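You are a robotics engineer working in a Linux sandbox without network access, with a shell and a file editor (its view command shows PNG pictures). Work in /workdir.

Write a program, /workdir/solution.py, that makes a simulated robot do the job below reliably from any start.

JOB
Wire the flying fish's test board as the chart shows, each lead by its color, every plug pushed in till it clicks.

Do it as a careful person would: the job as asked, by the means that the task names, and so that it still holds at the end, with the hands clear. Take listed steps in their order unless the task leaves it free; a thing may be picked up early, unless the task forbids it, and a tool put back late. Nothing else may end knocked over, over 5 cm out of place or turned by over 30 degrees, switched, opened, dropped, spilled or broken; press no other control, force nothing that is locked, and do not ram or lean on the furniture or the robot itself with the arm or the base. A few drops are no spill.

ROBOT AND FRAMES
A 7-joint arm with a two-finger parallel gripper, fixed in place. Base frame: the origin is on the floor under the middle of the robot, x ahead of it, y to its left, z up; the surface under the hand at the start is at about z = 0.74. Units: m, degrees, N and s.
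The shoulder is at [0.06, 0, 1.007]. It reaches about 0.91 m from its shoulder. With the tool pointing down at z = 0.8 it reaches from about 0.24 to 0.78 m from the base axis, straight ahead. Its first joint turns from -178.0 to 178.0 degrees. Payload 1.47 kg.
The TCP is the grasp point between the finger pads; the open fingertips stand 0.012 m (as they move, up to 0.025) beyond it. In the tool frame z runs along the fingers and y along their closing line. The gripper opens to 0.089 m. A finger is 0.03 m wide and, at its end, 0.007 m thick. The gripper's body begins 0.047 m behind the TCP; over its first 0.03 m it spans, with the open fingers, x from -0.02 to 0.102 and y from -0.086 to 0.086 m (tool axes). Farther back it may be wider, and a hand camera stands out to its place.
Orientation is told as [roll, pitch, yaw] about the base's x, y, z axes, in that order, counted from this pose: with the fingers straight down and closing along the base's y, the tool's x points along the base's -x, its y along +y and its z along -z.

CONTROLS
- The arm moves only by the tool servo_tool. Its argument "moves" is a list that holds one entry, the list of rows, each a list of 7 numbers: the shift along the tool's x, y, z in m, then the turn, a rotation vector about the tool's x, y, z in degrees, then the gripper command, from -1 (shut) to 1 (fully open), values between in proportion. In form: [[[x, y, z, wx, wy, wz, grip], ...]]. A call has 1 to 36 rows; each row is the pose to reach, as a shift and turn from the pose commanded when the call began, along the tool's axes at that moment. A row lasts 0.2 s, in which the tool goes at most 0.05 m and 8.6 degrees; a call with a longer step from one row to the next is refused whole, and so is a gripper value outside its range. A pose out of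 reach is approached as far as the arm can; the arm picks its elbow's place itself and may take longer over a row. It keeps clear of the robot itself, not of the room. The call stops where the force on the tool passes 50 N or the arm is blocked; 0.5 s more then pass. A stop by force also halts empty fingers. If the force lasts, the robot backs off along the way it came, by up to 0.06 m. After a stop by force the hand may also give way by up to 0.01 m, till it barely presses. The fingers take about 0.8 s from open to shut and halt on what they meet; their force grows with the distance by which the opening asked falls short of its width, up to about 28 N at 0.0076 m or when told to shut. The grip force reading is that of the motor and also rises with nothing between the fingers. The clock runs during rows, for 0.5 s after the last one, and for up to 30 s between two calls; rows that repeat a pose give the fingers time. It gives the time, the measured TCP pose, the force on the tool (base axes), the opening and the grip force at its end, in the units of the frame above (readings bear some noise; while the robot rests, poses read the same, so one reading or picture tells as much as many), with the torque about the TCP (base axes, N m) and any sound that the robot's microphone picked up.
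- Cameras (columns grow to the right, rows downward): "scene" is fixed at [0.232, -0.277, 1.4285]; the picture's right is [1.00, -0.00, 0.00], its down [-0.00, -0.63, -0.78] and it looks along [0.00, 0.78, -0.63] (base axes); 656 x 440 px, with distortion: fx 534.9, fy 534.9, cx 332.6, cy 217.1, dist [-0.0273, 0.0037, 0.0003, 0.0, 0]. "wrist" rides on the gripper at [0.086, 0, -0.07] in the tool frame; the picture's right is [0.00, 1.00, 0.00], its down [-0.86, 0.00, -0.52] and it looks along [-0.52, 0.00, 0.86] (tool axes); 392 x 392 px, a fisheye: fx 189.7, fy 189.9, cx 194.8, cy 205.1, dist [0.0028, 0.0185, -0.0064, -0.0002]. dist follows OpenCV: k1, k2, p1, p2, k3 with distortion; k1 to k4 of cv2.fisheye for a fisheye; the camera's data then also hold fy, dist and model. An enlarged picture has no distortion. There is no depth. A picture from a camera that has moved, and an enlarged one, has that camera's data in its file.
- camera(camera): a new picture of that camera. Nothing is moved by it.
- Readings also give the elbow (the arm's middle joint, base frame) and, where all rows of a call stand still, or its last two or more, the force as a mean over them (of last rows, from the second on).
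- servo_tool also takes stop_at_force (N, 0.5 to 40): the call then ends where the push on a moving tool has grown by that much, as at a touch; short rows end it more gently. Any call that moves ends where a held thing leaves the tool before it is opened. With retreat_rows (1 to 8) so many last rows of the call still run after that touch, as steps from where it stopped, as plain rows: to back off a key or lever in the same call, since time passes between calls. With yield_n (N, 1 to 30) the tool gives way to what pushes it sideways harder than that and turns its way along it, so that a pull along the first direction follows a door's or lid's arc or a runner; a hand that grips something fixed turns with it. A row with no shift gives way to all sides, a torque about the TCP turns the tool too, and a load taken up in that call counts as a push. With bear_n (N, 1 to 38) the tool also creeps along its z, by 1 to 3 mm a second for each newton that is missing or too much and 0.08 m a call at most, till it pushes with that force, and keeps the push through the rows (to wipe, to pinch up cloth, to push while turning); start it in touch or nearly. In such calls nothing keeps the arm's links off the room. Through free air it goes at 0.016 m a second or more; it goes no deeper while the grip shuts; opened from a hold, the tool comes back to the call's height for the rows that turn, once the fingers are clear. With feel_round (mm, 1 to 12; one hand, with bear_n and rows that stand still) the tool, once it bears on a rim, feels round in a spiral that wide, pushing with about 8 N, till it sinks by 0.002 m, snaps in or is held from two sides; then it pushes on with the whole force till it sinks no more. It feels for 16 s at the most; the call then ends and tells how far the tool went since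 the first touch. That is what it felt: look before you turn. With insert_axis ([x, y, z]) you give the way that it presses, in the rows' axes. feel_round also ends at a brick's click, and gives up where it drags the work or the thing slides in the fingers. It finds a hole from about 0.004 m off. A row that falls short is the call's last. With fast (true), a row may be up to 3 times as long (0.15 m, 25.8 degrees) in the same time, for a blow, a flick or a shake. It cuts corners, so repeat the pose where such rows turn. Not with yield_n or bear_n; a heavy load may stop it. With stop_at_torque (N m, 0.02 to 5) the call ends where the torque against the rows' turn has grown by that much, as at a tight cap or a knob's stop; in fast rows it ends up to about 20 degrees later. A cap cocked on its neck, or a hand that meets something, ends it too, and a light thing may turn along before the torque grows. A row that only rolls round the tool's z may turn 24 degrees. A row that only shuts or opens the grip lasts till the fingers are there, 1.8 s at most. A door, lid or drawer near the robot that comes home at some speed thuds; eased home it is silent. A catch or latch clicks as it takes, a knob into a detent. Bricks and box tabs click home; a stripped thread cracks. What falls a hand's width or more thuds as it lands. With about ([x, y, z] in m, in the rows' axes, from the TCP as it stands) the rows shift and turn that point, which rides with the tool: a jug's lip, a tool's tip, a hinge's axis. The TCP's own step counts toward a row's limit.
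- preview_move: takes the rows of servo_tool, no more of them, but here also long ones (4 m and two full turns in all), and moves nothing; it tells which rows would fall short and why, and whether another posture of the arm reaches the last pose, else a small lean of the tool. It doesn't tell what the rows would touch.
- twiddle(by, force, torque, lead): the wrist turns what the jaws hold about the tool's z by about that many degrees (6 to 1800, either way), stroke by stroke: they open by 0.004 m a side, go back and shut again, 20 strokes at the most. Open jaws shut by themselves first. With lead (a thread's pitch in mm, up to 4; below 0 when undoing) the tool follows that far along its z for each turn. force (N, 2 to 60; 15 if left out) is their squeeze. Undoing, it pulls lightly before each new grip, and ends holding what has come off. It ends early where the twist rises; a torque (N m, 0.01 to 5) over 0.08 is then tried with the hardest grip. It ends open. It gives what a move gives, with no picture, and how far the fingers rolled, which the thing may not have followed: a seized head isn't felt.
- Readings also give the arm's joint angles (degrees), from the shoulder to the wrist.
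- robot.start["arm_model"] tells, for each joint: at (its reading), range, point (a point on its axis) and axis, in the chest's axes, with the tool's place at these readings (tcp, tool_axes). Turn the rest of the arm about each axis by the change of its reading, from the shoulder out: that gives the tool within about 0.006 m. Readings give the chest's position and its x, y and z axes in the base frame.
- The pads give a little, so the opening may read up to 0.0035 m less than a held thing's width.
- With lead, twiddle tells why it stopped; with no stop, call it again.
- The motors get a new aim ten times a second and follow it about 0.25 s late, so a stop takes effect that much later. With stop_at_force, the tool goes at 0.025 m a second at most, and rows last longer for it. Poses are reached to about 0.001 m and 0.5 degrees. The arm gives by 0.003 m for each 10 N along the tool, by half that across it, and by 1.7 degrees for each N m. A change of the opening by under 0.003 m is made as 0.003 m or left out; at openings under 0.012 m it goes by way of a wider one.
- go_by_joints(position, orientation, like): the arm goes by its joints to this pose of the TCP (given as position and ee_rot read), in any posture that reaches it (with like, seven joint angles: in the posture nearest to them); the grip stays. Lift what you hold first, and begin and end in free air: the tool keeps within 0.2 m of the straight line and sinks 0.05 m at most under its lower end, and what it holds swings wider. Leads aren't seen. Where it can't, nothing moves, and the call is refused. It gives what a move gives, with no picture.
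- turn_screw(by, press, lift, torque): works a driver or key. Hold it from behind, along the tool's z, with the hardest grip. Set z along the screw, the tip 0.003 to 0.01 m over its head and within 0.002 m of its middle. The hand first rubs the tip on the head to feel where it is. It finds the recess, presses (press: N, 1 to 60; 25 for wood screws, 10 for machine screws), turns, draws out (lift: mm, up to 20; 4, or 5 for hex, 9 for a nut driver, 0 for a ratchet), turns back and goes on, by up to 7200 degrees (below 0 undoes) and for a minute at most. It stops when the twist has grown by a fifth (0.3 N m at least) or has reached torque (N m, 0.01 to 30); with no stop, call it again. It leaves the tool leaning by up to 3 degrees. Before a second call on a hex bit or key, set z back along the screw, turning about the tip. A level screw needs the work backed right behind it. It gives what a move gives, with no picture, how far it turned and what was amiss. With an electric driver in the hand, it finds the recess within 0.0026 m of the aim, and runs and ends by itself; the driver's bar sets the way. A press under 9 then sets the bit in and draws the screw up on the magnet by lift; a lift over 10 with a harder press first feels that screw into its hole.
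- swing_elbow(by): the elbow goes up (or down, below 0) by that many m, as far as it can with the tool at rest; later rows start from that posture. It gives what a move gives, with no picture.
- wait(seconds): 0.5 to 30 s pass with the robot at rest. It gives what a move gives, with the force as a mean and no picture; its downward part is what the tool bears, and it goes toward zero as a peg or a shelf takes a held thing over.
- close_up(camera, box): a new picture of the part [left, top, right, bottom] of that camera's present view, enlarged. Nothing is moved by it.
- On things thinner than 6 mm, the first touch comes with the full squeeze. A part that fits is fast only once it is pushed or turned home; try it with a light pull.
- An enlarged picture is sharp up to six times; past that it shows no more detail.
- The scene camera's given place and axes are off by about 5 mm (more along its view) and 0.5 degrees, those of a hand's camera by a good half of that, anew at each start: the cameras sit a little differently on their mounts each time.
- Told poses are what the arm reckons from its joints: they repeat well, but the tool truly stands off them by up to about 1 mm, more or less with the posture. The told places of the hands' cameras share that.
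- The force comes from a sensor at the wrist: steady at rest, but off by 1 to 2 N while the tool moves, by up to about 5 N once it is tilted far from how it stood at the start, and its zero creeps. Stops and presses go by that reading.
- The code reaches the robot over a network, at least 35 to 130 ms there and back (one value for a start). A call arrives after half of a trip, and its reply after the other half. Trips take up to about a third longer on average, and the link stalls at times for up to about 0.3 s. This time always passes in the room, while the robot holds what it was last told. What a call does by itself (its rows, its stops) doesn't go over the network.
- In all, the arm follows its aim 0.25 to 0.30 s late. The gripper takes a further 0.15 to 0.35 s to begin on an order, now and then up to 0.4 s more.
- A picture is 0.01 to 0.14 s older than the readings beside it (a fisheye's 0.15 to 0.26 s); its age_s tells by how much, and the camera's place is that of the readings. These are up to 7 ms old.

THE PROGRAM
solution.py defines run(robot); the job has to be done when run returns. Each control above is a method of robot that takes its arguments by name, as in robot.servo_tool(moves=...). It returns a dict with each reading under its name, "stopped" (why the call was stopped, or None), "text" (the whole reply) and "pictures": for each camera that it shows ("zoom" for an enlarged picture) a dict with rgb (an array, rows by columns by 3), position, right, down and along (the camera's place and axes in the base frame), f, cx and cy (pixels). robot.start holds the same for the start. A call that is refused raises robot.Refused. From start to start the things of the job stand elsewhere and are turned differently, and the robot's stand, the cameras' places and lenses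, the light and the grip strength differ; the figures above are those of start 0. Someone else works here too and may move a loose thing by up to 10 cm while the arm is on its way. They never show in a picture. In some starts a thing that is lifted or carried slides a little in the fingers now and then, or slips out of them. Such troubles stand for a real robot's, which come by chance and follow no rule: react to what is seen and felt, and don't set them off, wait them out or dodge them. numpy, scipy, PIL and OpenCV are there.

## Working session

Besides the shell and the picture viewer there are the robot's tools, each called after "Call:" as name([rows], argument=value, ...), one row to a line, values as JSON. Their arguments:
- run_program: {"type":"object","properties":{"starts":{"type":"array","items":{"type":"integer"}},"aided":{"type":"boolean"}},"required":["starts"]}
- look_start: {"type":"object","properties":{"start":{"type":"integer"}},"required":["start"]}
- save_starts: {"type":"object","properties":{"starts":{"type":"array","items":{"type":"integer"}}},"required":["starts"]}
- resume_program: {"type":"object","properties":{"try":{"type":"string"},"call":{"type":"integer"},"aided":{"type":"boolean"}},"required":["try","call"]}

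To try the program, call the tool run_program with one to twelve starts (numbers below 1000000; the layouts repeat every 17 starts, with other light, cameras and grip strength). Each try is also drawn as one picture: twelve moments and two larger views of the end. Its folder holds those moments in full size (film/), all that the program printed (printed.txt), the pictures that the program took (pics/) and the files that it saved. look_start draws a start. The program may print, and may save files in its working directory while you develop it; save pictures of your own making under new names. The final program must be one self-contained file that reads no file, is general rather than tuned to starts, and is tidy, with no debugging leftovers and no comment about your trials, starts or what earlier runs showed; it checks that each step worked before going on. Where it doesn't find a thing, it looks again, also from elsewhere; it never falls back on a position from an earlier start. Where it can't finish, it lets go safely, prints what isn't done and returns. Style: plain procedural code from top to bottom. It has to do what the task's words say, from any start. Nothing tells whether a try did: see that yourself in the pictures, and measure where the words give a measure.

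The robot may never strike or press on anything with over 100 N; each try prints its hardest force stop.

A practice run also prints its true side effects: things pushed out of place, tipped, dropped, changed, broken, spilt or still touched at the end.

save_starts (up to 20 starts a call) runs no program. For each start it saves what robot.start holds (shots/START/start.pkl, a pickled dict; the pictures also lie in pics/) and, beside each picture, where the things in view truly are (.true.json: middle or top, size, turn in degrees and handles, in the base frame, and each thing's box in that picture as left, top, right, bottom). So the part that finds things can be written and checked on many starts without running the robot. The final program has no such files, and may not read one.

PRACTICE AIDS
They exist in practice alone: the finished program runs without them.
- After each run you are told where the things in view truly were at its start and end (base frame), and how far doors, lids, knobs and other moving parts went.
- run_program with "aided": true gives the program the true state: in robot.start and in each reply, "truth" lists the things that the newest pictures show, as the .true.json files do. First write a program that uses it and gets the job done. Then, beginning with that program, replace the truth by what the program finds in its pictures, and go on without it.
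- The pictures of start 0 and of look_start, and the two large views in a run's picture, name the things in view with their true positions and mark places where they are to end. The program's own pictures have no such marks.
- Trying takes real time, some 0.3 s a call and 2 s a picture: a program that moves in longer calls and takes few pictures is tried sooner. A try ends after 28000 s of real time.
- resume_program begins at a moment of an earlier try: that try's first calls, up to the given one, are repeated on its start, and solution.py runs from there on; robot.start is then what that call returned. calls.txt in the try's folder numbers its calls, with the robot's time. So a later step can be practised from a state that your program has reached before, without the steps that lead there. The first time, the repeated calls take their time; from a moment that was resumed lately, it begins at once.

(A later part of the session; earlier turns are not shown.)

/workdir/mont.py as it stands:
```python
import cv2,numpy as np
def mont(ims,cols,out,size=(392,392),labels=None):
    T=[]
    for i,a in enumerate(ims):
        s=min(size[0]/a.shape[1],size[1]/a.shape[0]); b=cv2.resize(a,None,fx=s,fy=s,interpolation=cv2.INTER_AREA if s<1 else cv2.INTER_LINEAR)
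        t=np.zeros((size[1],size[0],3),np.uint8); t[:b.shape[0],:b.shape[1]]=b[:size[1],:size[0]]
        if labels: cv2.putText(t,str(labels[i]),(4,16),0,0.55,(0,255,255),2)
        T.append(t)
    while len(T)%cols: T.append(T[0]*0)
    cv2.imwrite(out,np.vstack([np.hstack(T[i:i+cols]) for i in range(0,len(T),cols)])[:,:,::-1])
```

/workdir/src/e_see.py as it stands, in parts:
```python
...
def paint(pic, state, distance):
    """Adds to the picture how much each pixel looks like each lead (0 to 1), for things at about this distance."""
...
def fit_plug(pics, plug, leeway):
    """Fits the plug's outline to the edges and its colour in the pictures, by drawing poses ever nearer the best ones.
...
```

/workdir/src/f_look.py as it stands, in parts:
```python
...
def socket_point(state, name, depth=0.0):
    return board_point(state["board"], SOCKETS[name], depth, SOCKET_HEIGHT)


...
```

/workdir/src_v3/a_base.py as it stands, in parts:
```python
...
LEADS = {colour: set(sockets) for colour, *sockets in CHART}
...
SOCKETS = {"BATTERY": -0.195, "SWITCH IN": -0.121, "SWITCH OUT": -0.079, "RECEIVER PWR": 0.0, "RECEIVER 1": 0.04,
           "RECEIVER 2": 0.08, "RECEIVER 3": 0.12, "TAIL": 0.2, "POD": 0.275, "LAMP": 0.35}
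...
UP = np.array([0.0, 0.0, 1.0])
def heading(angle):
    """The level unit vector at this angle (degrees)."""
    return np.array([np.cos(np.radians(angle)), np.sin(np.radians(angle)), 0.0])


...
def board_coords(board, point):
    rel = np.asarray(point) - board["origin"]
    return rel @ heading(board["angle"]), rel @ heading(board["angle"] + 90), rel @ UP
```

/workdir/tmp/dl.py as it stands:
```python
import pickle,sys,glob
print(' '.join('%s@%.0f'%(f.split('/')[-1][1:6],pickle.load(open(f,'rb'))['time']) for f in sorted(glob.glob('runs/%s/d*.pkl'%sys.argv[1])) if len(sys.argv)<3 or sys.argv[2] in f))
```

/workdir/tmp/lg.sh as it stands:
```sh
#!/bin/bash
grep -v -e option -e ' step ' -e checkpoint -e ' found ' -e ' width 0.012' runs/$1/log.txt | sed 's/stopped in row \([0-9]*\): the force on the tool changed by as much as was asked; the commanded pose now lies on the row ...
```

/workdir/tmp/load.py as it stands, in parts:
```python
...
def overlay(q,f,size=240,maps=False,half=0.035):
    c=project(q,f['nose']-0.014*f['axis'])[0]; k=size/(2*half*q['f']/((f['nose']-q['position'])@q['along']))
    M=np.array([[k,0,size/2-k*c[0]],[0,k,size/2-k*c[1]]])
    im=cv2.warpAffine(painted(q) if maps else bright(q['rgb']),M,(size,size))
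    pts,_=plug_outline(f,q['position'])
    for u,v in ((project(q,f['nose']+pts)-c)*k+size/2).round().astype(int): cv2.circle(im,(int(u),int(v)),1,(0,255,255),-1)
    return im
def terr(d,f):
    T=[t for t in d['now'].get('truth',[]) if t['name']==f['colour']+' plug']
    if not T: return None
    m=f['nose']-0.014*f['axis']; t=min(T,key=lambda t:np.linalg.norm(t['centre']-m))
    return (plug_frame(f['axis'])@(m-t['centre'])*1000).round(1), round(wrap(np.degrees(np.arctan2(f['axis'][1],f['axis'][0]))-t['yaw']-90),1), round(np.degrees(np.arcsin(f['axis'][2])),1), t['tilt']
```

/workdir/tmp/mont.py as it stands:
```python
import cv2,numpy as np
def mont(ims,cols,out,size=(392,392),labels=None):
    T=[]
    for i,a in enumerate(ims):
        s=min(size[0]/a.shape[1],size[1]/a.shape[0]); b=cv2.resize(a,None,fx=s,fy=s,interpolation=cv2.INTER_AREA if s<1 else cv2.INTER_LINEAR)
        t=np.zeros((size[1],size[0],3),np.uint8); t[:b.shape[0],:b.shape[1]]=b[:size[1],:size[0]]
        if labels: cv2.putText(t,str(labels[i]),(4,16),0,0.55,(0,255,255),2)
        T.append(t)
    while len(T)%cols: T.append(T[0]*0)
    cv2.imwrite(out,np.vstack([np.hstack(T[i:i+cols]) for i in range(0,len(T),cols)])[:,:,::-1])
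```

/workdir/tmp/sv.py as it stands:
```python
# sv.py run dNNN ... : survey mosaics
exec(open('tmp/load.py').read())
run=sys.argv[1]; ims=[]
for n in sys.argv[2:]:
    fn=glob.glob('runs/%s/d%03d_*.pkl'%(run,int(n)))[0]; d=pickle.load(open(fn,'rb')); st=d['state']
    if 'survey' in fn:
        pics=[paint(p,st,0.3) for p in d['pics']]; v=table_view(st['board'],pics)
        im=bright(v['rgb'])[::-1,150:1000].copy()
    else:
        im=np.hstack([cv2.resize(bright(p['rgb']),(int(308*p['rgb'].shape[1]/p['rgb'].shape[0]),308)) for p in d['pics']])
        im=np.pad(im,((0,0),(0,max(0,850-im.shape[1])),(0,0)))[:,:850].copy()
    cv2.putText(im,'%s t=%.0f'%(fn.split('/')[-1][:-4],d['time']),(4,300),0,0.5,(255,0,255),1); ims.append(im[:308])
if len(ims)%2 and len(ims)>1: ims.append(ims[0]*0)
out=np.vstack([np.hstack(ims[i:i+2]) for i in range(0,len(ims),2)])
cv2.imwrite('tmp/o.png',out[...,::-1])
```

```bash
cd /workdir; for r in 14 21 36 22; do echo == $r; tmp/lg.sh 018_start$r 150 | grep -v -e swung -e 'risk:0,' -e calibrated -e ' board ' -e ' table ' | grep -B5 -A1 -e FAILED -e 'no click' -e CLING -e 'haul stopped' -e 'not seen' -e socket -e HEARD -e 'no pinch' | grep -v -e '^--' ; done | head -150; grep -c SHORT runs/018*/log.txt
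```

```text
== 14
c237 pinched 0.0029
c250 TAKE green LAMP 10.0
c254 fit green [0.2134 -0.1376 0.0075] [1. -0.0159 -0.0165] [0.3860 0.2206] err [-0.0006 0.0008 0.0008]
c254 plan {risk:7.8, yaw:-180.9, lean:[0 0 0], opening:0.0220, flat:True, off:[0 0 0]}
c258 down [0.0004 0.0005 0.0090] True [-0.4 -0.1 0.5] -0.0004
c261 FAILED
c267 TAKE yellow POD 1.250
c271 fit yellow [0.2236 -0.1508 0.0061] [-0.982 0.1849 -0.0302] [0.3962 0.2514] err [-0.0017 -0.0018 -0.0004]
c271 plan {risk:0.3445, yaw:-10.7, lean:[0 0 0], opening:0.0220, flat:True, off:[0 0 0]}
c275 down [0.0009 0.0004 0.0059] True [-0.700 -0.700 0.6] -0.0004
c278 FAILED
c284 TAKE green LAMP 9.4
c288 fit green [0.2124 -0.1388 0.0067] [0.999 0.0320 -0.0217] [0.3810 0.2089] err [-0.0011 0.0011 0.0001]
c288 plan {risk:7.7, yaw:-178.2, lean:[0 0 0], opening:0.0220, flat:True, off:[0 0 0]}
c292 down [0.0001 0.0002 0.0081] True [-1. -0.2 0.6] -0.0004
c295 FAILED
c301 TAKE green LAMP 5.2
== 21
c410 fit blue [-0.0742 -0.2120 0.0047] [-0.2765 -0.958 -0.0746] [0.4349 0.2296] err [-0.0007 -0.0019 -0.0017] tilt 86
c410 plan {risk:13.9, yaw:-286.1, lean:[0 0 0], opening:0.0220, flat:True, off:[0.0239 0 0.0018]}
c416 slid [-0.0001 0.0002 0.0001] False [-0.6 -0.5 0.2]
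c421 in hand [10.3 -0.1070 20.1] tip 0.6384 filled 0.999 edges 0.4156 gap 0.0524 err [-0.0027 0.0003 -0.0005] tilt 91
c421 put down at [0.2070 -0.1760 0.0060]
c427 FAILED
c433 TAKE blue TAIL 7.3
c557 pinched 0.0009
c570 TAKE blue RECEIVER 2 17.4
c574 fit blue [0.2264 -0.2290 0.0057] [-0.922 0.0883 -0.3774] [0.3964 0.2450] err [0.0005 0.0002 -0.0002] tilt 68
c574 plan {risk:49.7, yaw:-5.5, lean:[0 -22.2 0], opening:0.0220, flat:False, off:[0 0 0]}
c579 width 0.0135 [-0.1 -0.1 1.]
c582 FAILED
c588 TAKE blue RECEIVER 2 15.7
== 36
c245 TAKE blue TAIL 35.0
c249 fit blue [0.1430 -0.1299 0.0058] [-0.1787 -0.983 0.0327] [0.3461 0.2178] err [-0.0014 -0.0013 -0.0024] tilt 89
c249 plan {risk:71.4, yaw:-280.3, lean:[0 0 0], opening:0.0195, flat:True, off:[-0.0160 -0.0012 0.0005]}
c249 drag blue [0.0938 -0.1185] to [0.0400 -0.2100] {opening:0.0180, length:0.0680, cost:0.2235} 82
c256 pinched 0.0020
c263 CLING [1.900 0.900 -1.200] [0.0397 -0.2083 0.1853]
c271 TAKE blue TAIL 13.0
c276 fit blue [0.0835 -0.2245 0.0054] [-0.4428 -0.897 -0.0111] [0.4379 0.2336] err [-0.0013 -0.0011 -0.0011]
c276 plan {risk:5.8, yaw:56.2, lean:[0 0 0], opening:0.0299, flat:True, off:[0.0060 -0 0.0001]}
c280 down [0.0001 0.0005 0.0037] True [-0.2 -0.2 1.600] 0.0001
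c283 FAILED
c290 TAKE yellow POD 11.8
== 22
c433 pinched 0.0030
c446 TAKE yellow POD 0
c450 fit yellow [0.0486 -0.1569 0.0046] [0.968 0.2487 -0.0164] [0.4387 0.2557] err [-0.0006 -0.0012 -0.0023]
c459 in hand [18.1 1.443 21.0] tip -1.936 edges 0.4443 gap -0.5472 err [-0.0017 -0.0008 -0.0017]
c472 CLICK POD [-2.1 -1.852 -1.288]
c481 socket RECEIVER 2 True -0.0068 0.1551 0.734
c481 TAKE blue RECEIVER 2 35.0
c485 fit blue [0.0799 -0.0022 0.0262] [0.719 0.6665 0.1975] filled 0.841 [0.2749 0.1947] err [-0.0045 -0.0006 -0.0110] tilt 91
c490 width 0.0118 [-1.800 2.5 0]
c491 haul stopped TOUCH2 [-3.1 -2.2 3.3] 0.0118 [0.0328 0.0329 -0.0133]
c491 put down at [0.0870 -0.1680 0.0060]
c494 FAILED
c500 socket RECEIVER 2 False -0.0029 0.3808 1.
c500 TAKE blue RECEIVER 2 0
c504 fit blue [0.0804 -0.0029 0.0337] [0.744 0.6683 -0.0170] [0.6102 0.3147 0.1949] err [-0.0010 -0.0016 -0.0021] tilt 89
c511 HEARD pop
c516 in hand [20.5 0.959 19.1] tip -2.6 edges 0.5006 gap 0.3599 err [-0.0010 -0.0001 -0.0012] tilt 89
runs/018_start12/log.txt:0
runs/018_start13/log.txt:0
runs/018_start14/log.txt:0
runs/018_start15/log.txt:0
runs/018_start16/log.txt:0
runs/018_start20/log.txt:0
runs/018_start21/log.txt:0
runs/018_start22/log.txt:0
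runs/018_start36/log.txt:0
```

View /workdir/runs/018_start13/film.png

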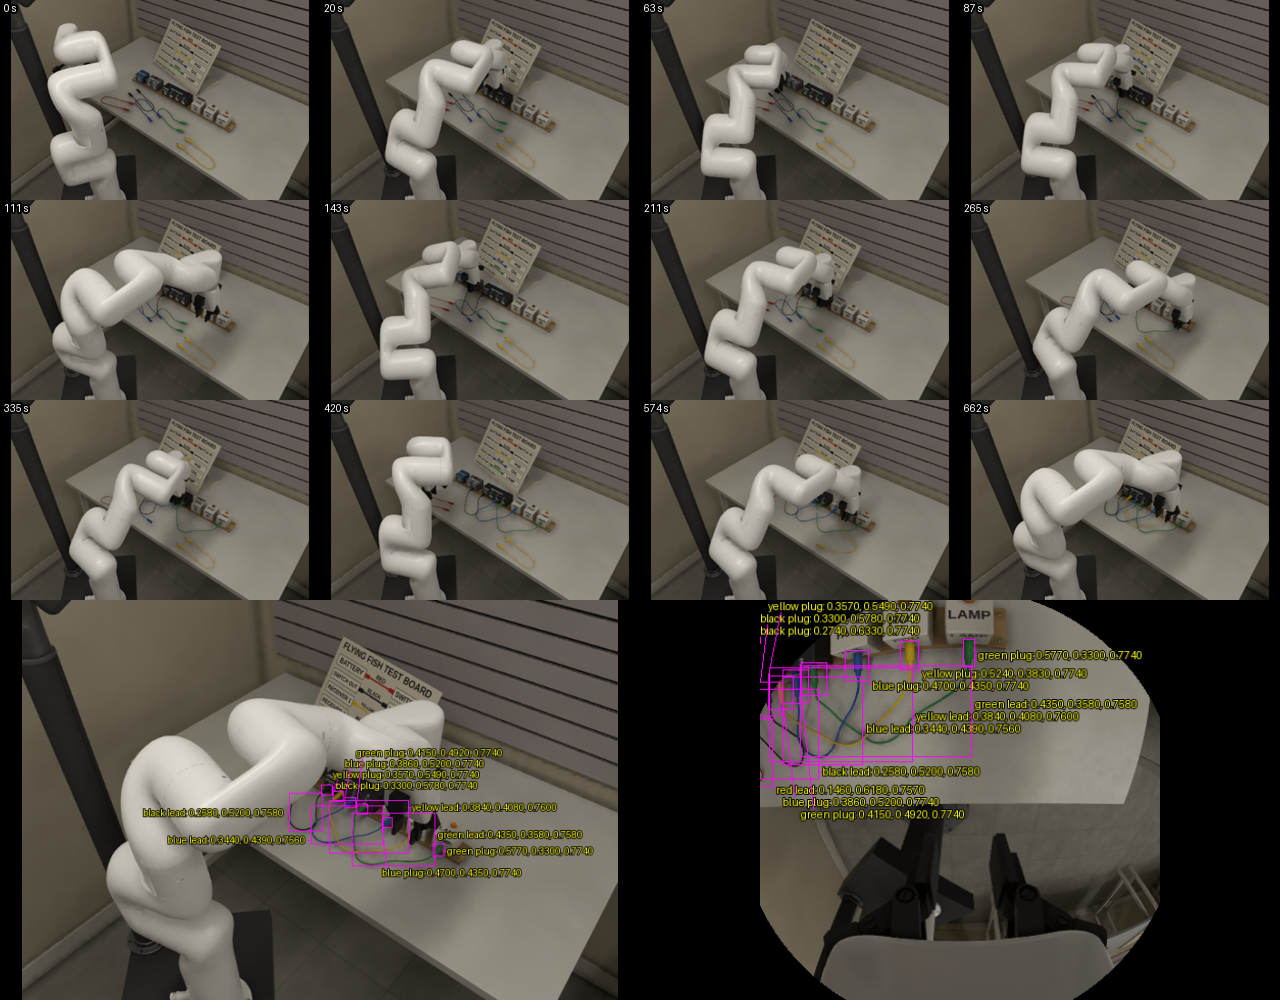

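```bash
cd /workdir && python3 tmp/dl.py 018_start22; grep -E ' c(4[7-9][0-9]|5[0-3][0-9]) ' runs/018_start22/log.txt | grep -v option | cut -c1-170 | head -70
```

```text
001_s@47 002_i@56 003_h@73 004_s@107 005_i@116 006_h@135 007_s@170 008_i@181 009_h@203 010_s@239 011_i@249 012_h@271 013_s@307 014_i@314 015_h@332 016_s@365 017_i@371 018_h@388 019_s@424 020_i@432 021_h@454 022_s@489 023_i@496 024_h@512 025_s@544 026_i@552 027_h@575 028_s@608 029_i@616 030_s@657 031_i@663 032_s@703 033_i@709 034_h@732 035_s@762 036_i@768 037_s@796 038_i@802 039_h@818 040_s@852
  743 c470       step -3.5 [272.9 -19.9 53.7] [1.980 -0.1397 -5.5] None
  744 c471       step -0.0559 [272.8 -19.9 53.8] [1.347 -3.7 -0.6000] None
  745 c472       step -1.499 [272.9 -19.9 53.7] [-0.1419 0.5656 -1.600] None
  745 c472    CLICK POD [-2.1 -1.852 -1.288]
  755 c475 checkpoint
  762 c481    socket RECEIVER 2 True -0.0068 0.1551 0.734
  762 c481 TAKE blue RECEIVER 2 35.0
  768 c485    fit blue [0.0799 -0.0022 0.0262] [0.719 0.6665 0.1975] score 1.482 filled 0.841 [0.2749 0.1947] err [-0.0045 -0.0006 -0.0110] tilt 91
  768 c485    plan {risk:0.0000, yaw:-137.2, lean:[0 11.4 0.0000], opening:0.0220, flat:False, off:[0.0000 0.0000 0.0000]}
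  775 c489    down [-0.0005 0.0000 -0.0004] False [-0.2000 -0.1000 0.2000] -0.0002
  777 c490    width 0.0118 [-1.800 2.5 0.0000]
  778 c491    haul stopped stopped in row 2: the force on the tool changed by as much as was asked; the commanded pose now lies on the row's line, as far along as the too
  778 c491    put down at [0.0870 -0.1680 0.0060]
  789 c494    FAILED
  789 c494 checkpoint
  796 c500    socket RECEIVER 2 False -0.0029 0.3808 1.000
  796 c500 TAKE blue RECEIVER 2 0.0000
  802 c504    fit blue [0.0804 -0.0029 0.0337] [0.744 0.6683 -0.0170] score 1.200 filled 1.000 [0.6102 0.3147 0.1949] err [-0.0010 -0.0016 -0.0021] tilt 89
  802 c504    plan {risk:0.0000, yaw:-138.1, lean:[0 0.0000 0.0000], opening:0.0220, flat:False, off:[0.0000 0.0000 0.0000]}
  810 c508    down [0.0001 -0.0006 0.0002] False [-0.2000 0.2000 -0.2000] -0.0002
  811 c509    width 0.0126 [-2.4 2.5 1.000]
  812 c510       step -3.0 [76.6 -24.4 52.7] [-3.2 6.7 0.0000] None
  812 c511    HEARD pop
  813 c511       step -3.0 [76.3 -30.0 52.7] [-0.4245 0.2825 0.3000] pop
  814 c512       step -3.0 [76.5 -33.5 52.3] [-0.0001 0.1414 -0.1000] None
  818 c516    in hand [20.5 0.959 19.1] tip -2.6 filled 1.000 edges 0.5006 gap 0.3599 err [-0.0010 -0.0001 -0.0012] tilt 89
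  823 c519       step 2.0 [78.7 -34.1 51.8] [0.0001 -0.1414 -0.3000] None
  824 c520       step 2.0 [77.9 -31.9 51.7] [-0.1412 -0.2830 0.1000] None
  825 c521       step 2.0 [77.7 -30.2 51.4] [-1.201 -1.627 2.1] None
  826 c522       step 2.0 [77.7 -28.9 51.4] [-0.775 -3.3 1.900] None
  827 c523       step 2.0 [77.7 -28.2 51.6] [-0.916 -3.7 1.000] None
  828 c524       step 2.0 [77.6 -26.5 52.0] [0.2171 -5.6 2.0] None
  829 c525       step 2.0 [77.7 -26.1 52.1] [-0.6292 -8.0 1.800] None
  830 c526       step 2.0 [77.7 -23.7 52.2] [-0.2765 -7.1 -0.4000] None
  830 c527       step 2.0 [77.7 -22.0 52.1] [-0.0644 -7.0 0.800] snap
  831 c528       step -2.8 [77.6 -22.0 52.1] [0.3559 -2.6 -4.8] None
  832 c529       step -1.046 [77.7 -22.0 52.0] [0.6395 -3.5 -2.2] None
  833 c530       step -1.386 [77.7 -22.2 51.8] [0.4930 2.2 -2.1] None
  834 c531       step 0.877 [77.7 -22.2 51.8] [0.708 -1.414 1.900] None
  834 c532       step -0.5654 [77.7 -22.2 51.8] [-0.780 2.3 -0.4000] None
  834 c532    CLICK RECEIVER 2 [-2.3 -0.866 -0.3069]
  844 c535 checkpoint
```

```bash
cd /workdir && python3 - <<'E'
exec(open('tmp/load.py').read())
ims=[]
for n in (30,32,35,37):
    d=pickle.load(open(glob.glob('runs/018_start22/d%03d_*.pkl'%n)[0],'rb')); st=d['state']
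    pics=[paint(p,st,0.3) for p in d['pics']]
    pic=min(pics,key=lambda pic: np.linalg.norm(pic["position"] - socket_point(st, 'RECEIVER 2')))
    inward=heading(st['board']['angle']+90)
    f=fit_plug([pic],{"colour": 'blue', "nose": socket_point(st, 'RECEIVER 2', -0.003), "axis": inward},np.array([0.006, 0.002, 0.001, 3.0, 3.0]))
    print(n,board_coords(st['board'],f['nose']),f['edges'],f['filled'],terr(d,f))
    ims.append(overlay(pic,f,360,half=0.06))
d=pickle.load(open('runs/018_start22/d036_inspect.pkl','rb'))
r2=[overlay(p,d['plug'],360,half=0.05) for p in d['pics']]
d=pickle.load(open('runs/018_start22/d038_inspect.pkl','rb'))
r2+=[overlay(p,d['plug'],360,half=0.05) for p in d['pics']]
cv2.imwrite('tmp/o.png',np.vstack([np.hstack(ims),np.hstack(r2)])[...,::-1])
E
grep -h ' socket ' runs/01[78]*/log.txt | cut -c1-100; grep -h CLICK runs/018_start22/log.txt | cut -c1-80
```

```text
30 (np.float64(0.08205071014041947), np.float64(-0.00029236295429864965), np.float64(0.03253209721118555)) 0.3431410079657445 1.0 (array([-0.6, -3.2, -2.2]), np.float64(0.8), np.float64(-1.8), 91)
32 (np.float64(0.08201117843749217), np.float64(0.00024186697074615908), np.float64(0.032357937860964636)) 0.3559392905389161 1.0 (array([-0. , -3.1, -2.2]), np.float64(0.9), np.float64(-2.3), 91)
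35 (np.float64(0.0811630073362586), np.float64(-0.006803869635386907), np.float64(0.035618897391602955)) 0.1550588503596373 0.7336999 (array([-7.3, -2.7,  0.2]), np.float64(4.0), np.float64(3.0), 91)
37 (np.float64(0.08234709908193867), np.float64(-0.0029460800043560366), np.float64(0.03364133413990422)) 0.38104848310898015 1.0 (array([-1.1, -3.5, -3. ]), np.float64(-0.1), np.float64(2.3), 89)
  631 c434    socket SWITCH OUT True -0.0018 0.3633 0.4293
  762 c481    socket RECEIVER 2 True -0.0068 0.1551 0.734
  796 c500    socket RECEIVER 2 False -0.0029 0.3808 1.000
   90 c64     CLICK RECEIVER PWR [-2.2 -0.6865 0.0378]
  151 c104    CLICK SWITCH OUT [-1.304 -0.4799 -0.0129]
  223 c150    CLICK SWITCH IN [-1.875 0.4936 1.099]
  289 c192    CLICK BATTERY [-1.625 -0.907 0.4227]
  348 c231    CLICK RECEIVER 2 [-2.3 -0.993 0.3200]
  406 c271    CLICK TAIL [-2.2 0.2795 0.867]
  471 c312    CLICK RECEIVER 3 [-2.2 -0.6368 -0.4614]
  526 c348    CLICK LAMP [-2.3 -0.1130 -0.880]
  591 c389    CLICK RECEIVER 1 [-1.791 -1.946 -0.3127]
  745 c472    CLICK POD [-2.1 -1.852 -1.288]
  834 c532    CLICK RECEIVER 2 [-2.3 -0.866 -0.3069]
```

View /workdir/tmp/o.png

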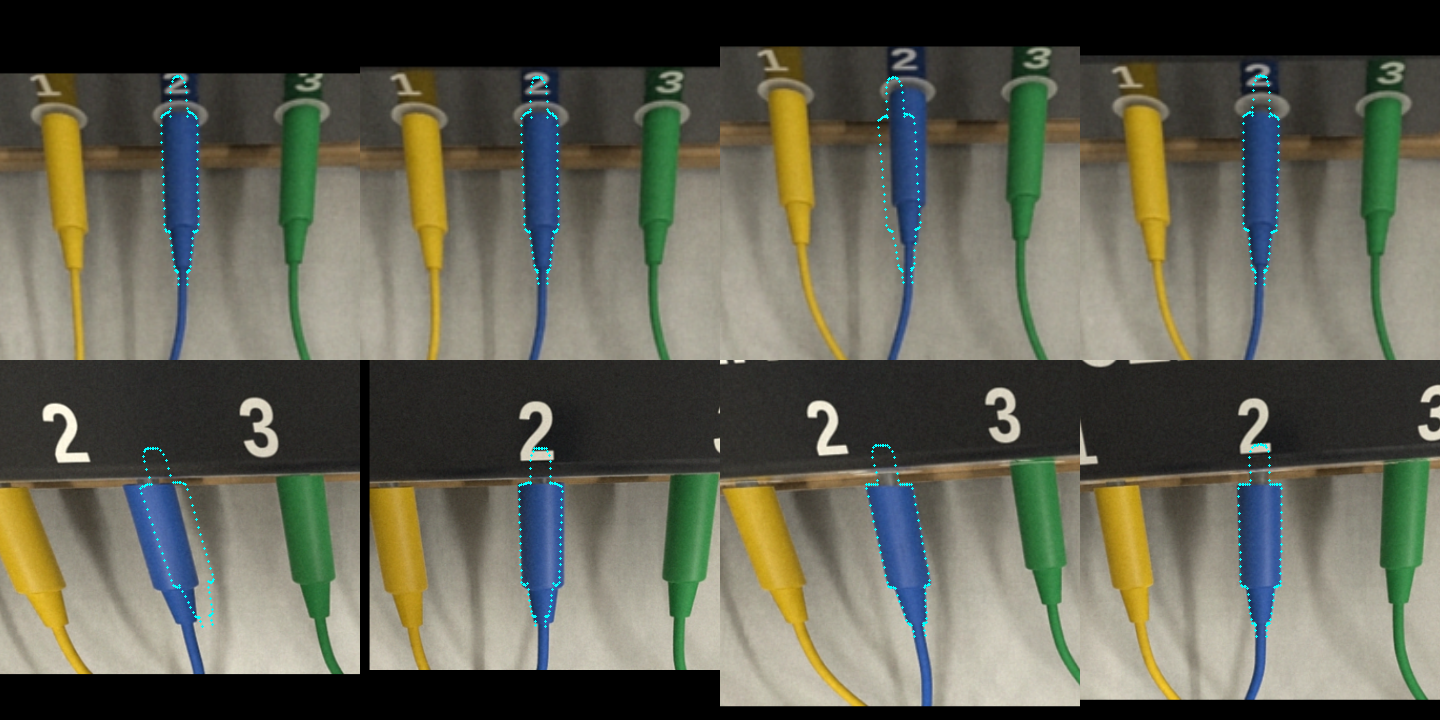

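```bash
cd /workdir && cat > tmp/t22.py <<'E'
exec(open('tmp/load.py').read())
for run in sys.argv[1:]:
    print(run)
    for fn in sorted(glob.glob('runs/%s/d*_survey.pkl'%run))[-6:]:
        d=pickle.load(open(fn,'rb')); st=d['state']; b=st['board']; inward=heading(b['angle']+90)
        order=[round(board_coords(b,p['position'])[0],2) for p in d['pics']]
        out=[]
        pics=[paint(p,st,0.3) for p in d['pics']]
        for name in ('BATTERY','SWITCH IN','RECEIVER 1','RECEIVER 3','POD','LAMP'):
            if name not in st['seated']: out.append(' '*11); continue
            col=[c for c in LEADS if name in LEADS[c]][0]
            pic=min(pics,key=lambda pic: np.linalg.norm(pic["position"] - socket_point(st, name)))
            f=fit_plug([pic],{"colour": col, "nose": socket_point(st, name, -0.003), "axis": inward},np.array([0.006, 0.008, 0.0, 3.0, 0.0]))
            s,dd,_=board_coords(b,f['nose']); out.append('%5.1f,%5.1f'%((s-SOCKETS[name])*1000,dd*1000))
        print(fn[-15:-11],'->' if order[0]<order[-1] else '<-',' |'.join(out),[p.get('age_s') for p in pics])
E
python3 tmp/t22.py 018_start22 018_start14 018_start12
```

```text
018_start22
d028 ->   1.4, -0.5 |  1.2,  0.1 |  2.5, -0.5 |  2.6,  0.7 |            |  2.5,  0.6 [0.18, 0.178, 0.176]
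d030 ->   2.0, -0.2 |  1.9,  0.5 |  2.7, -0.9 |  2.7,  0.3 |            |  3.0, -0.1 [0.157, 0.178, 0.169]
d032 ->   1.8,  0.0 |  1.6,  0.7 |  2.8, -0.6 |  2.9,  0.6 |            |  3.2, -0.2 [0.176, 0.164, 0.175]
d035 <-   1.6,  0.7 |  1.6,  1.0 |  5.4, -0.6 |  5.4, -0.1 |  3.2, -1.8 |  3.1, -0.6 [0.179, 0.167, 0.154]
d037 ->   2.0,  0.4 |  2.0,  0.9 |  2.9, -1.6 |  3.0, -0.4 |  2.5, -2.1 |  1.8, -0.3 [0.179, 0.177, 0.158]
d040 ->   1.9,  0.5 |  2.1,  1.0 |  3.3, -1.3 |  3.4, -0.1 |  2.6, -1.8 |  2.1,  0.1 [0.178, 0.183, 0.157]
018_start14
d029 <-             |            |            |  0.9, -0.9 |  0.3,  0.5 |            [0.161, 0.164, 0.17]
d032 ->             |            |  1.1,  0.3 |  1.0, -0.6 |  0.7, -0.2 |            [0.185, 0.188, 0.175]
d035 ->             |  0.6, -1.4 |  0.2,  0.1 |  0.4, -0.8 |  0.4, -0.3 |            [0.163, 0.183, 0.179]
d037 ->             |  0.2, -1.0 |  0.4,  0.5 |  0.6, -0.3 |  0.4, -0.2 |            [0.166, 0.169, 0.173]
d040 ->   0.2, -1.2 |  0.6, -1.3 |  0.6, -0.2 |  0.7, -0.9 |  0.4, -0.5 |            [0.164, 0.177, 0.18]
d043 <-  -0.2, -1.0 | -0.1, -0.9 |  0.3, -0.3 |  0.5, -1.1 |  0.7, -0.7 |  0.3,  0.6 [0.17, 0.173, 0.186]
018_start12
d021 ->             |            |  0.3, -0.2 |  0.2,  0.2 |  1.7, -0.5 |  1.2, -1.2 [0.223, 0.232, 0.231]
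d023 ->             |            |  1.2, -0.2 |  1.2,  0.0 |  1.0, -0.4 |  0.8, -1.1 [0.218, 0.217, 0.216]
d026 ->             |            |  1.1, -0.1 |  0.8,  0.2 |  2.1, -0.3 |  1.5, -0.9 [0.228, 0.217, 0.236]
d029 ->             |            |  0.8, -0.5 |  0.7, -0.4 |  1.2, -0.1 |  0.9, -0.9 [0.215, 0.222, 0.211]
d032 ->   0.1, -1.0 |            |  1.1,  0.1 |  1.0,  0.3 |  1.5,  0.1 |  1.5, -0.6 [0.235, 0.211, 0.21]
d035 ->  -0.0, -0.7 | -0.3, -1.2 |  0.8, -0.1 |  0.5, -0.3 |  1.1, -0.3 |  1.0, -1.0 [0.209, 0.218, 0.217]
```

```bash
cd /workdir && python3 - <<'E'
exec(open('tmp/load.py').read())
for fn in sorted(glob.glob('runs/018_start22/d*_survey.pkl'))[-7:]:
    d=pickle.load(open(fn,'rb')); b=d['state']['board']; p=d['pics'][1]
    F=np.c_[heading(b['angle']),heading(b['angle']+90),UP]
    print(fn[-15:-11],(np.array(board_coords(b,p['position']))*1000).round(1),(p['along']@F).round(4),(p['right']@F).round(4),d['now']['joint angles'])
print(d['state']['error'])
E
grep -A8 -E '^475 ' runs/018_start22/calls.txt; grep -h calibrated runs/018*/log.txt | cut -c1-140; for r in runs/018*; do grep -h CLICK $r/log.txt | sed 's/.*\[//; s/\]//' | awk '{a+=$1;b+=$2;c+=$3}END{printf "%.1f %.1f %.1f | ", a/NR,b/NR,c/NR}'; grep -h 'in hand' $r/log.txt | sed 's/.*hand \[//' | awk '{b+=$2}END{printf "y %.1f\n", b/NR}'; done
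```

```text
d025 [ 88.9 -94.5 298.7] [ 0.0019 -0.5122 -0.8589] [ 1.     -0.0007  0.0026] [62.2, 8.0, 32.7, 108.3, -4.5, 64.9, 51.7]
d028 [ 90.4 -93.4 297.3] [-0.0028 -0.518  -0.8554] [ 1.     -0.0065  0.0007] [50.6, -23.8, -23.0, 137.9, -10.2, 64.4, -11.3]
d030 [ 90.7 -93.8 297.3] [-0.005  -0.5213 -0.8534] [ 1.     -0.0092 -0.0001] [43.2, -22.9, -16.4, 138.2, -7.0, 63.9, -13.9]
d032 [ 89.6 -93.1 296.6] [ 0.0013 -0.5187 -0.855 ] [ 1.     -0.0055  0.0049] [49.6, -23.6, -22.3, 137.9, -9.5, 64.5, -11.6]
d035 [ 89.8 -92.5 296.4] [-0.0026 -0.5152 -0.8571] [ 0.9999 -0.0159  0.0065] [55.6, 8.4, 39.8, 108.7, -6.0, 64.9, 52.7]
d037 [ 90.1 -94.  297.9] [-0.0018 -0.5188 -0.8549] [ 0.9999 -0.0093  0.0035] [28.0, -21.8, -2.9, 138.2, -1.1, 63.6, -18.9]
d040 [ 89.5 -93.9 298. ] [-0.0024 -0.5198 -0.8543] [ 0.9999 -0.0098  0.0031] [35.4, -22.2, -9.7, 138.2, -4.0, 63.5, -16.7]
[-0.00134848  0.00284891  0.00394925  0.00072613 -0.00188277  0.01066014]
475 755.0 s servo_tool
476 756.8 s servo_tool
477 756.9 s close_up
478 759.2 s servo_tool
479 759.3 s close_up
480 761.6 s servo_tool
481 761.6 s close_up
482 766.8 s servo_tool
483 766.8 s close_up
   36 c26  calibrated {origin:[0.4100 0.4448 0.739], angle:-45.0} [0.0020 0.0029 -0.0014 -0.0079 0.0020 0.0029] 37 10
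   40 c27  calibrated {origin:[0.3385 0.5860 0.739], angle:-45.1} [-0.0036 -0.0024 -0.0022 -0.0060 0.0017 0.0037] 39 10
   37 c27  calibrated {origin:[0.3393 0.5879 0.739], angle:-45.1} [-0.0017 0.0012 -0.0066 0.0016 0.0034 -0.0014] 38 10
   33 c25  calibrated {origin:[0.3383 0.5159 0.739], angle:-45.0} [-0.0003 -0.0015 -0.0021 -0.0059 0.0019 0.0045] 38 10
   37 c27  calibrated {origin:[0.3734 0.4802 0.739], angle:-45.1} [0.0010 -0.0004 -0.0027 -0.0068 -0.0005 -0.0014] 42 10
   38 c28  calibrated {origin:[0.4456 0.4812 0.739], angle:-45.1} [0.0009 -0.0001 0.0014 0.0012 0.0008 0.0014] 34 10
   34 c26  calibrated {origin:[0.4791 0.5161 0.740], angle:-45.1} [-0.0005 -0.0006 0.0071 0.0047 0.0033 0.0045] 35 10
   36 c26  calibrated {origin:[0.2689 0.5154 0.739], angle:-45.1} [-0.0013 0.0028 0.0039 0.0007 -0.0019 0.0107] 36 10
   34 c25  calibrated {origin:[0.3383 0.5868 0.739], angle:-45.0} [0.0009 -0.0014 -0.0038 -0.0037 -0.0004 -0.0036] 35 10
-0.7 -0.3 -0.1 | y 1.1
0.7 -0.9 0.1 | y -0.1
1.0 -0.6 0.0 | y -0.7
0.8 -0.9 -0.4 | y -0.5
0.6 -0.6 0.1 | y -0.3
-0.1 -0.6 0.8 | y 0.1
0.8 -0.8 0.4 | y -0.2
-2.0 -0.7 -0.0 | y 1.4
0.7 -0.4 -0.3 | y 0.1
```

```bash
cd /workdir && tmp/lg.sh 018_start21 150 | grep -v -e swung -e calibrated -e ' board ' -e ' table ' -e ' down ' -e 'in hand' | sed 's/err \[.*\]//' | cut -c1-130; python3 tmp/dl.py 018_start21 survey
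```

```text
c32 TAKE red BATTERY 2.3
c36 fit red [-0.0734 -0.1388 0.0074] [0.974 -0.2261 -0.0129] [0.4886 0.2659] 
c36 plan {risk:2.2, yaw:-193.1, lean:[0 0 0], opening:0.0220, flat:True, off:[0 0 0]}
c62 CLICK BATTERY [0.952 -1.239 0.4611]
c72 TAKE black RECEIVER PWR 0
c76 fit black [-0.1599 -0.1172 0.0073] [-0.6315 0.775 0.0188] [0.6209 0.3552] 
c76 plan {risk:0, yaw:-50.8, lean:[0 0 0], opening:0.0220, flat:True, off:[0 0 0]}
c99 CLICK RECEIVER PWR [0.6868 -0.1941 0.0925]
c109 TAKE black SWITCH OUT 0
c113 fit black [-0.1474 -0.1678 0.0068] [-0.6510 0.759 -0.0178] [0.6140 0.3470] 
c113 plan {risk:0, yaw:-49.4, lean:[0 0 0], opening:0.0220, flat:True, off:[0 0 0]}
c136 CLICK SWITCH OUT [1.056 -1.497 -0.0206]
c146 TAKE red SWITCH IN 0
c150 fit red [-0.0441 -0.1859 0.0063] [0.914 -0.4056 -0.0200] [0.5747 0.3101] 
c150 plan {risk:0, yaw:-203.9, lean:[0 0 0], opening:0.0220, flat:True, off:[0 0 0]}
c174 CLICK SWITCH IN [0.843 -0.729 0.0983]
c184 TAKE yellow RECEIVER 1 0
c188 fit yellow [0.2027 -0.1286 0.0062] [-0.819 0.5721 -0.0364] [0.4787 0.2777] 
c188 plan {risk:0, yaw:-34.9, lean:[0 0 0], opening:0.0220, flat:True, off:[0 0 0]}
c213 CLICK RECEIVER 1 [0.919 -0.900 0.3929]
c223 TAKE yellow POD 0
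c227 fit yellow [0.1923 -0.0459 0.0051] [0.844 0.5365 -0.0185] [0.5442 0.3151] 
c227 plan {risk:0, yaw:-147.5, lean:[0 0 0], opening:0.0220, flat:True, off:[0 0 0]}
c251 CLICK POD [0.824 -0.835 0.5355]
c261 TAKE blue TAIL 14.7
c265 fit blue [0.0309 -0.2219 0.0069] [-0.0296 -1. 0.0008] [0.4999 0.2700] 
c265 plan {risk:16.6, yaw:-271.7, lean:[0 0 0], opening:0.0220, flat:True, off:[0.0360 -0 -0]}
c265 drag blue [0.0056 -0.1789] to [0.0900 -0.1500] {opening:0.0180, length:0.0240, cost:2.5} 69
c279 TAKE green RECEIVER 3 35.0
c284 fit green [0.3577 -0.0326 0.0042] [0.5505 -0.833 -0.0489] [0.4366 0.2519] 
c284 plan None
c284 drag green [0.1515 -0.0310] to [-0.0500 -0.1600] {opening:0.0180, length:0.1960, cost:1.941} 82
c290 pinched 0.0012
c303 TAKE green RECEIVER 3 0
c307 fit green [0.1563 -0.0929 0.0069] [0.887 -0.4594 -0.0512] [0.4787 0.2647]  tilt 88
c307 plan {risk:0, yaw:-207.4, lean:[0 0 0], opening:0.0220, flat:True, off:[0 0 0]}
c331 CLICK RECEIVER 3 [0.5438 -1.734 -0.1697]
c341 TAKE green LAMP 10.8
c345 fit green [0.1108 -0.1502 0.0078] [0.0262 -0.999 0.0243] [0.4656 0.2433] 
c345 plan {risk:9.6, yaw:-268.5, lean:[0 0 0], opening:0.0195, flat:True, off:[0.0120 -0.0013 -0.0003]}
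c351 slid [0.0002 0.0003 0] False [-0.6 0 0.3]
c373 CLICK LAMP [0.774 0.1581 0.2951]
c383 TAKE blue TAIL 28.8
c387 fit blue [0.0273 -0.2194 0.0068] [0.2355 -0.972 -0.0079] [0.4816 0.2664] 
c387 plan {risk:45.0, yaw:-256.4, lean:[0 0 0], opening:0.0195, flat:True, off:[0.0360 -0.0013 0.0003]}
c387 drag blue [-0.0188 -0.1860] to [-0.1200 -0.1800] {opening:0.0180, length:0.0280, cost:0.967} 73
c393 pinched 0.0027
c406 TAKE blue TAIL 16.0
c410 fit blue [-0.0742 -0.2120 0.0047] [-0.2765 -0.958 -0.0746] [0.4349 0.2296]  tilt 86
c410 plan {risk:13.9, yaw:-286.1, lean:[0 0 0], opening:0.0220, flat:True, off:[0.0239 0 0.0018]}
c416 slid [-0.0001 0.0002 0.0001] False [-0.6 -0.5 0.2]
c427 FAILED
c433 TAKE blue TAIL 7.3
c437 fit blue [0.2213 -0.2038 0.0066] [0.5214 -0.853 -0.0143] [0.5509 0.2998] 
c437 plan {risk:5.8, yaw:-238.6, lean:[0 0 0], opening:0.0220, flat:True, off:[0.0060 0 0.0001]}
c443 slid [-0.0005 -0.0005 -0.0001] False [-0.1 -0.4 0.2]
c444 width 0.0132 [-0.2 -0.3 0.2]
c466 CLICK TAIL [0.940 -0.6645 1.018]
c476 TAKE blue RECEIVER 2 35.0
c480 fit blue [0.1285 -0.1487 0.0085] [-0.3589 0.933 0.0301] [0.5248 0.2948]  tilt 92
c480 plan {risk:82.8, yaw:-69.0, lean:[0 0 0], opening:0.0250, flat:True, off:[-0.0320 0.0015 0.0010]}
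c480 drag blue [0.1496 -0.1090] to [0.3400 -0.1100] {opening:0.0180, length:0.1280, cost:0.5329} 75
c486 pinched 0.0021
c500 TAKE blue RECEIVER 2 15.0
c504 fit blue [0.3321 -0.1442 0.0112] [-0.992 0.1268 -0.0185] [0.4988 0.2697] 
c504 plan {risk:18.9, yaw:-7.3, lean:[0 0 0], opening:0.0220, flat:True, off:[0.0360 0 0.0007]}
c504 drag blue [0.3257 -0.1119] to [0.1200 -0.2] {opening:0.0120, length:0.1, cost:1.418} 75
c510 pinched 0.0024
c523 TAKE blue RECEIVER 2 31.3
c527 fit blue [0.1112 -0.2153 0.0073] [-0.783 0.5403 -0.3076] [0.3619 0.2503]  tilt 70
c527 plan {risk:66.6, yaw:-34.6, lean:[0 -17.9 0], opening:0.0195, flat:False, off:[0 0.0012 0]}
c527 drag blue [0.1589 -0.1686] to [0.3300 -0.1] {opening:0.0180, length:0.1480, cost:0.771} 74
c533 pinched 0
c547 TAKE blue RECEIVER 2 13.3
c551 fit blue [0.0993 -0.2191 0.0108] [-0.5755 0.784 -0.2320] [0.3925 0.2527]  tilt 68
c551 plan {risk:45.8, yaw:-53.7, lean:[0 -13.4 0], opening:0.0195, flat:False, off:[-0 0.0013 -0]}
c551 drag blue [0.1250 -0.1865] to [0.2800 -0.1700] {opening:0.0180, length:0.0840, cost:0.3420} 78
c557 pinched 0.0009
c570 TAKE blue RECEIVER 2 17.4
c574 fit blue [0.2264 -0.2290 0.0057] [-0.922 0.0883 -0.3774] [0.3964 0.2450]  tilt 68
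c574 plan {risk:49.7, yaw:-5.5, lean:[0 -22.2 0], opening:0.0220, flat:False, off:[0 0 0]}
c579 width 0.0135 [-0.1 -0.1 1.]
c582 FAILED
c588 TAKE blue RECEIVER 2 15.7
c592 fit blue [0.2228 -0.2327 0.0063] [-0.917 0.1573 -0.3674] [0.4183 0.2353]  tilt 68
c592 plan {risk:38.2, yaw:-9.7, lean:[0 -21.6 0], opening:0.0195, flat:False, off:[0 0.0013 0]}
c597 width 0.0132 [-0.4 0.1 0.800]
c624 CLICK RECEIVER 2 [0.6560 0.0704 0.820]
001_s@42 004_s@102 007_s@160 010_s@217 013_s@275 016_s@336 019_s@392 021_s@428 023_s@481 026_s@536 029_s@604 031_s@651 034_s@713 037_s@774 039_s@824 041_s@878 043_s@926 045_s@974 047_s@1011 050_s@1078
```

```bash
cd /workdir && python3 tmp/sv.py 018_start21 19 29 31 37 39 41 43 45 47 50
```

```text
(no output)
```

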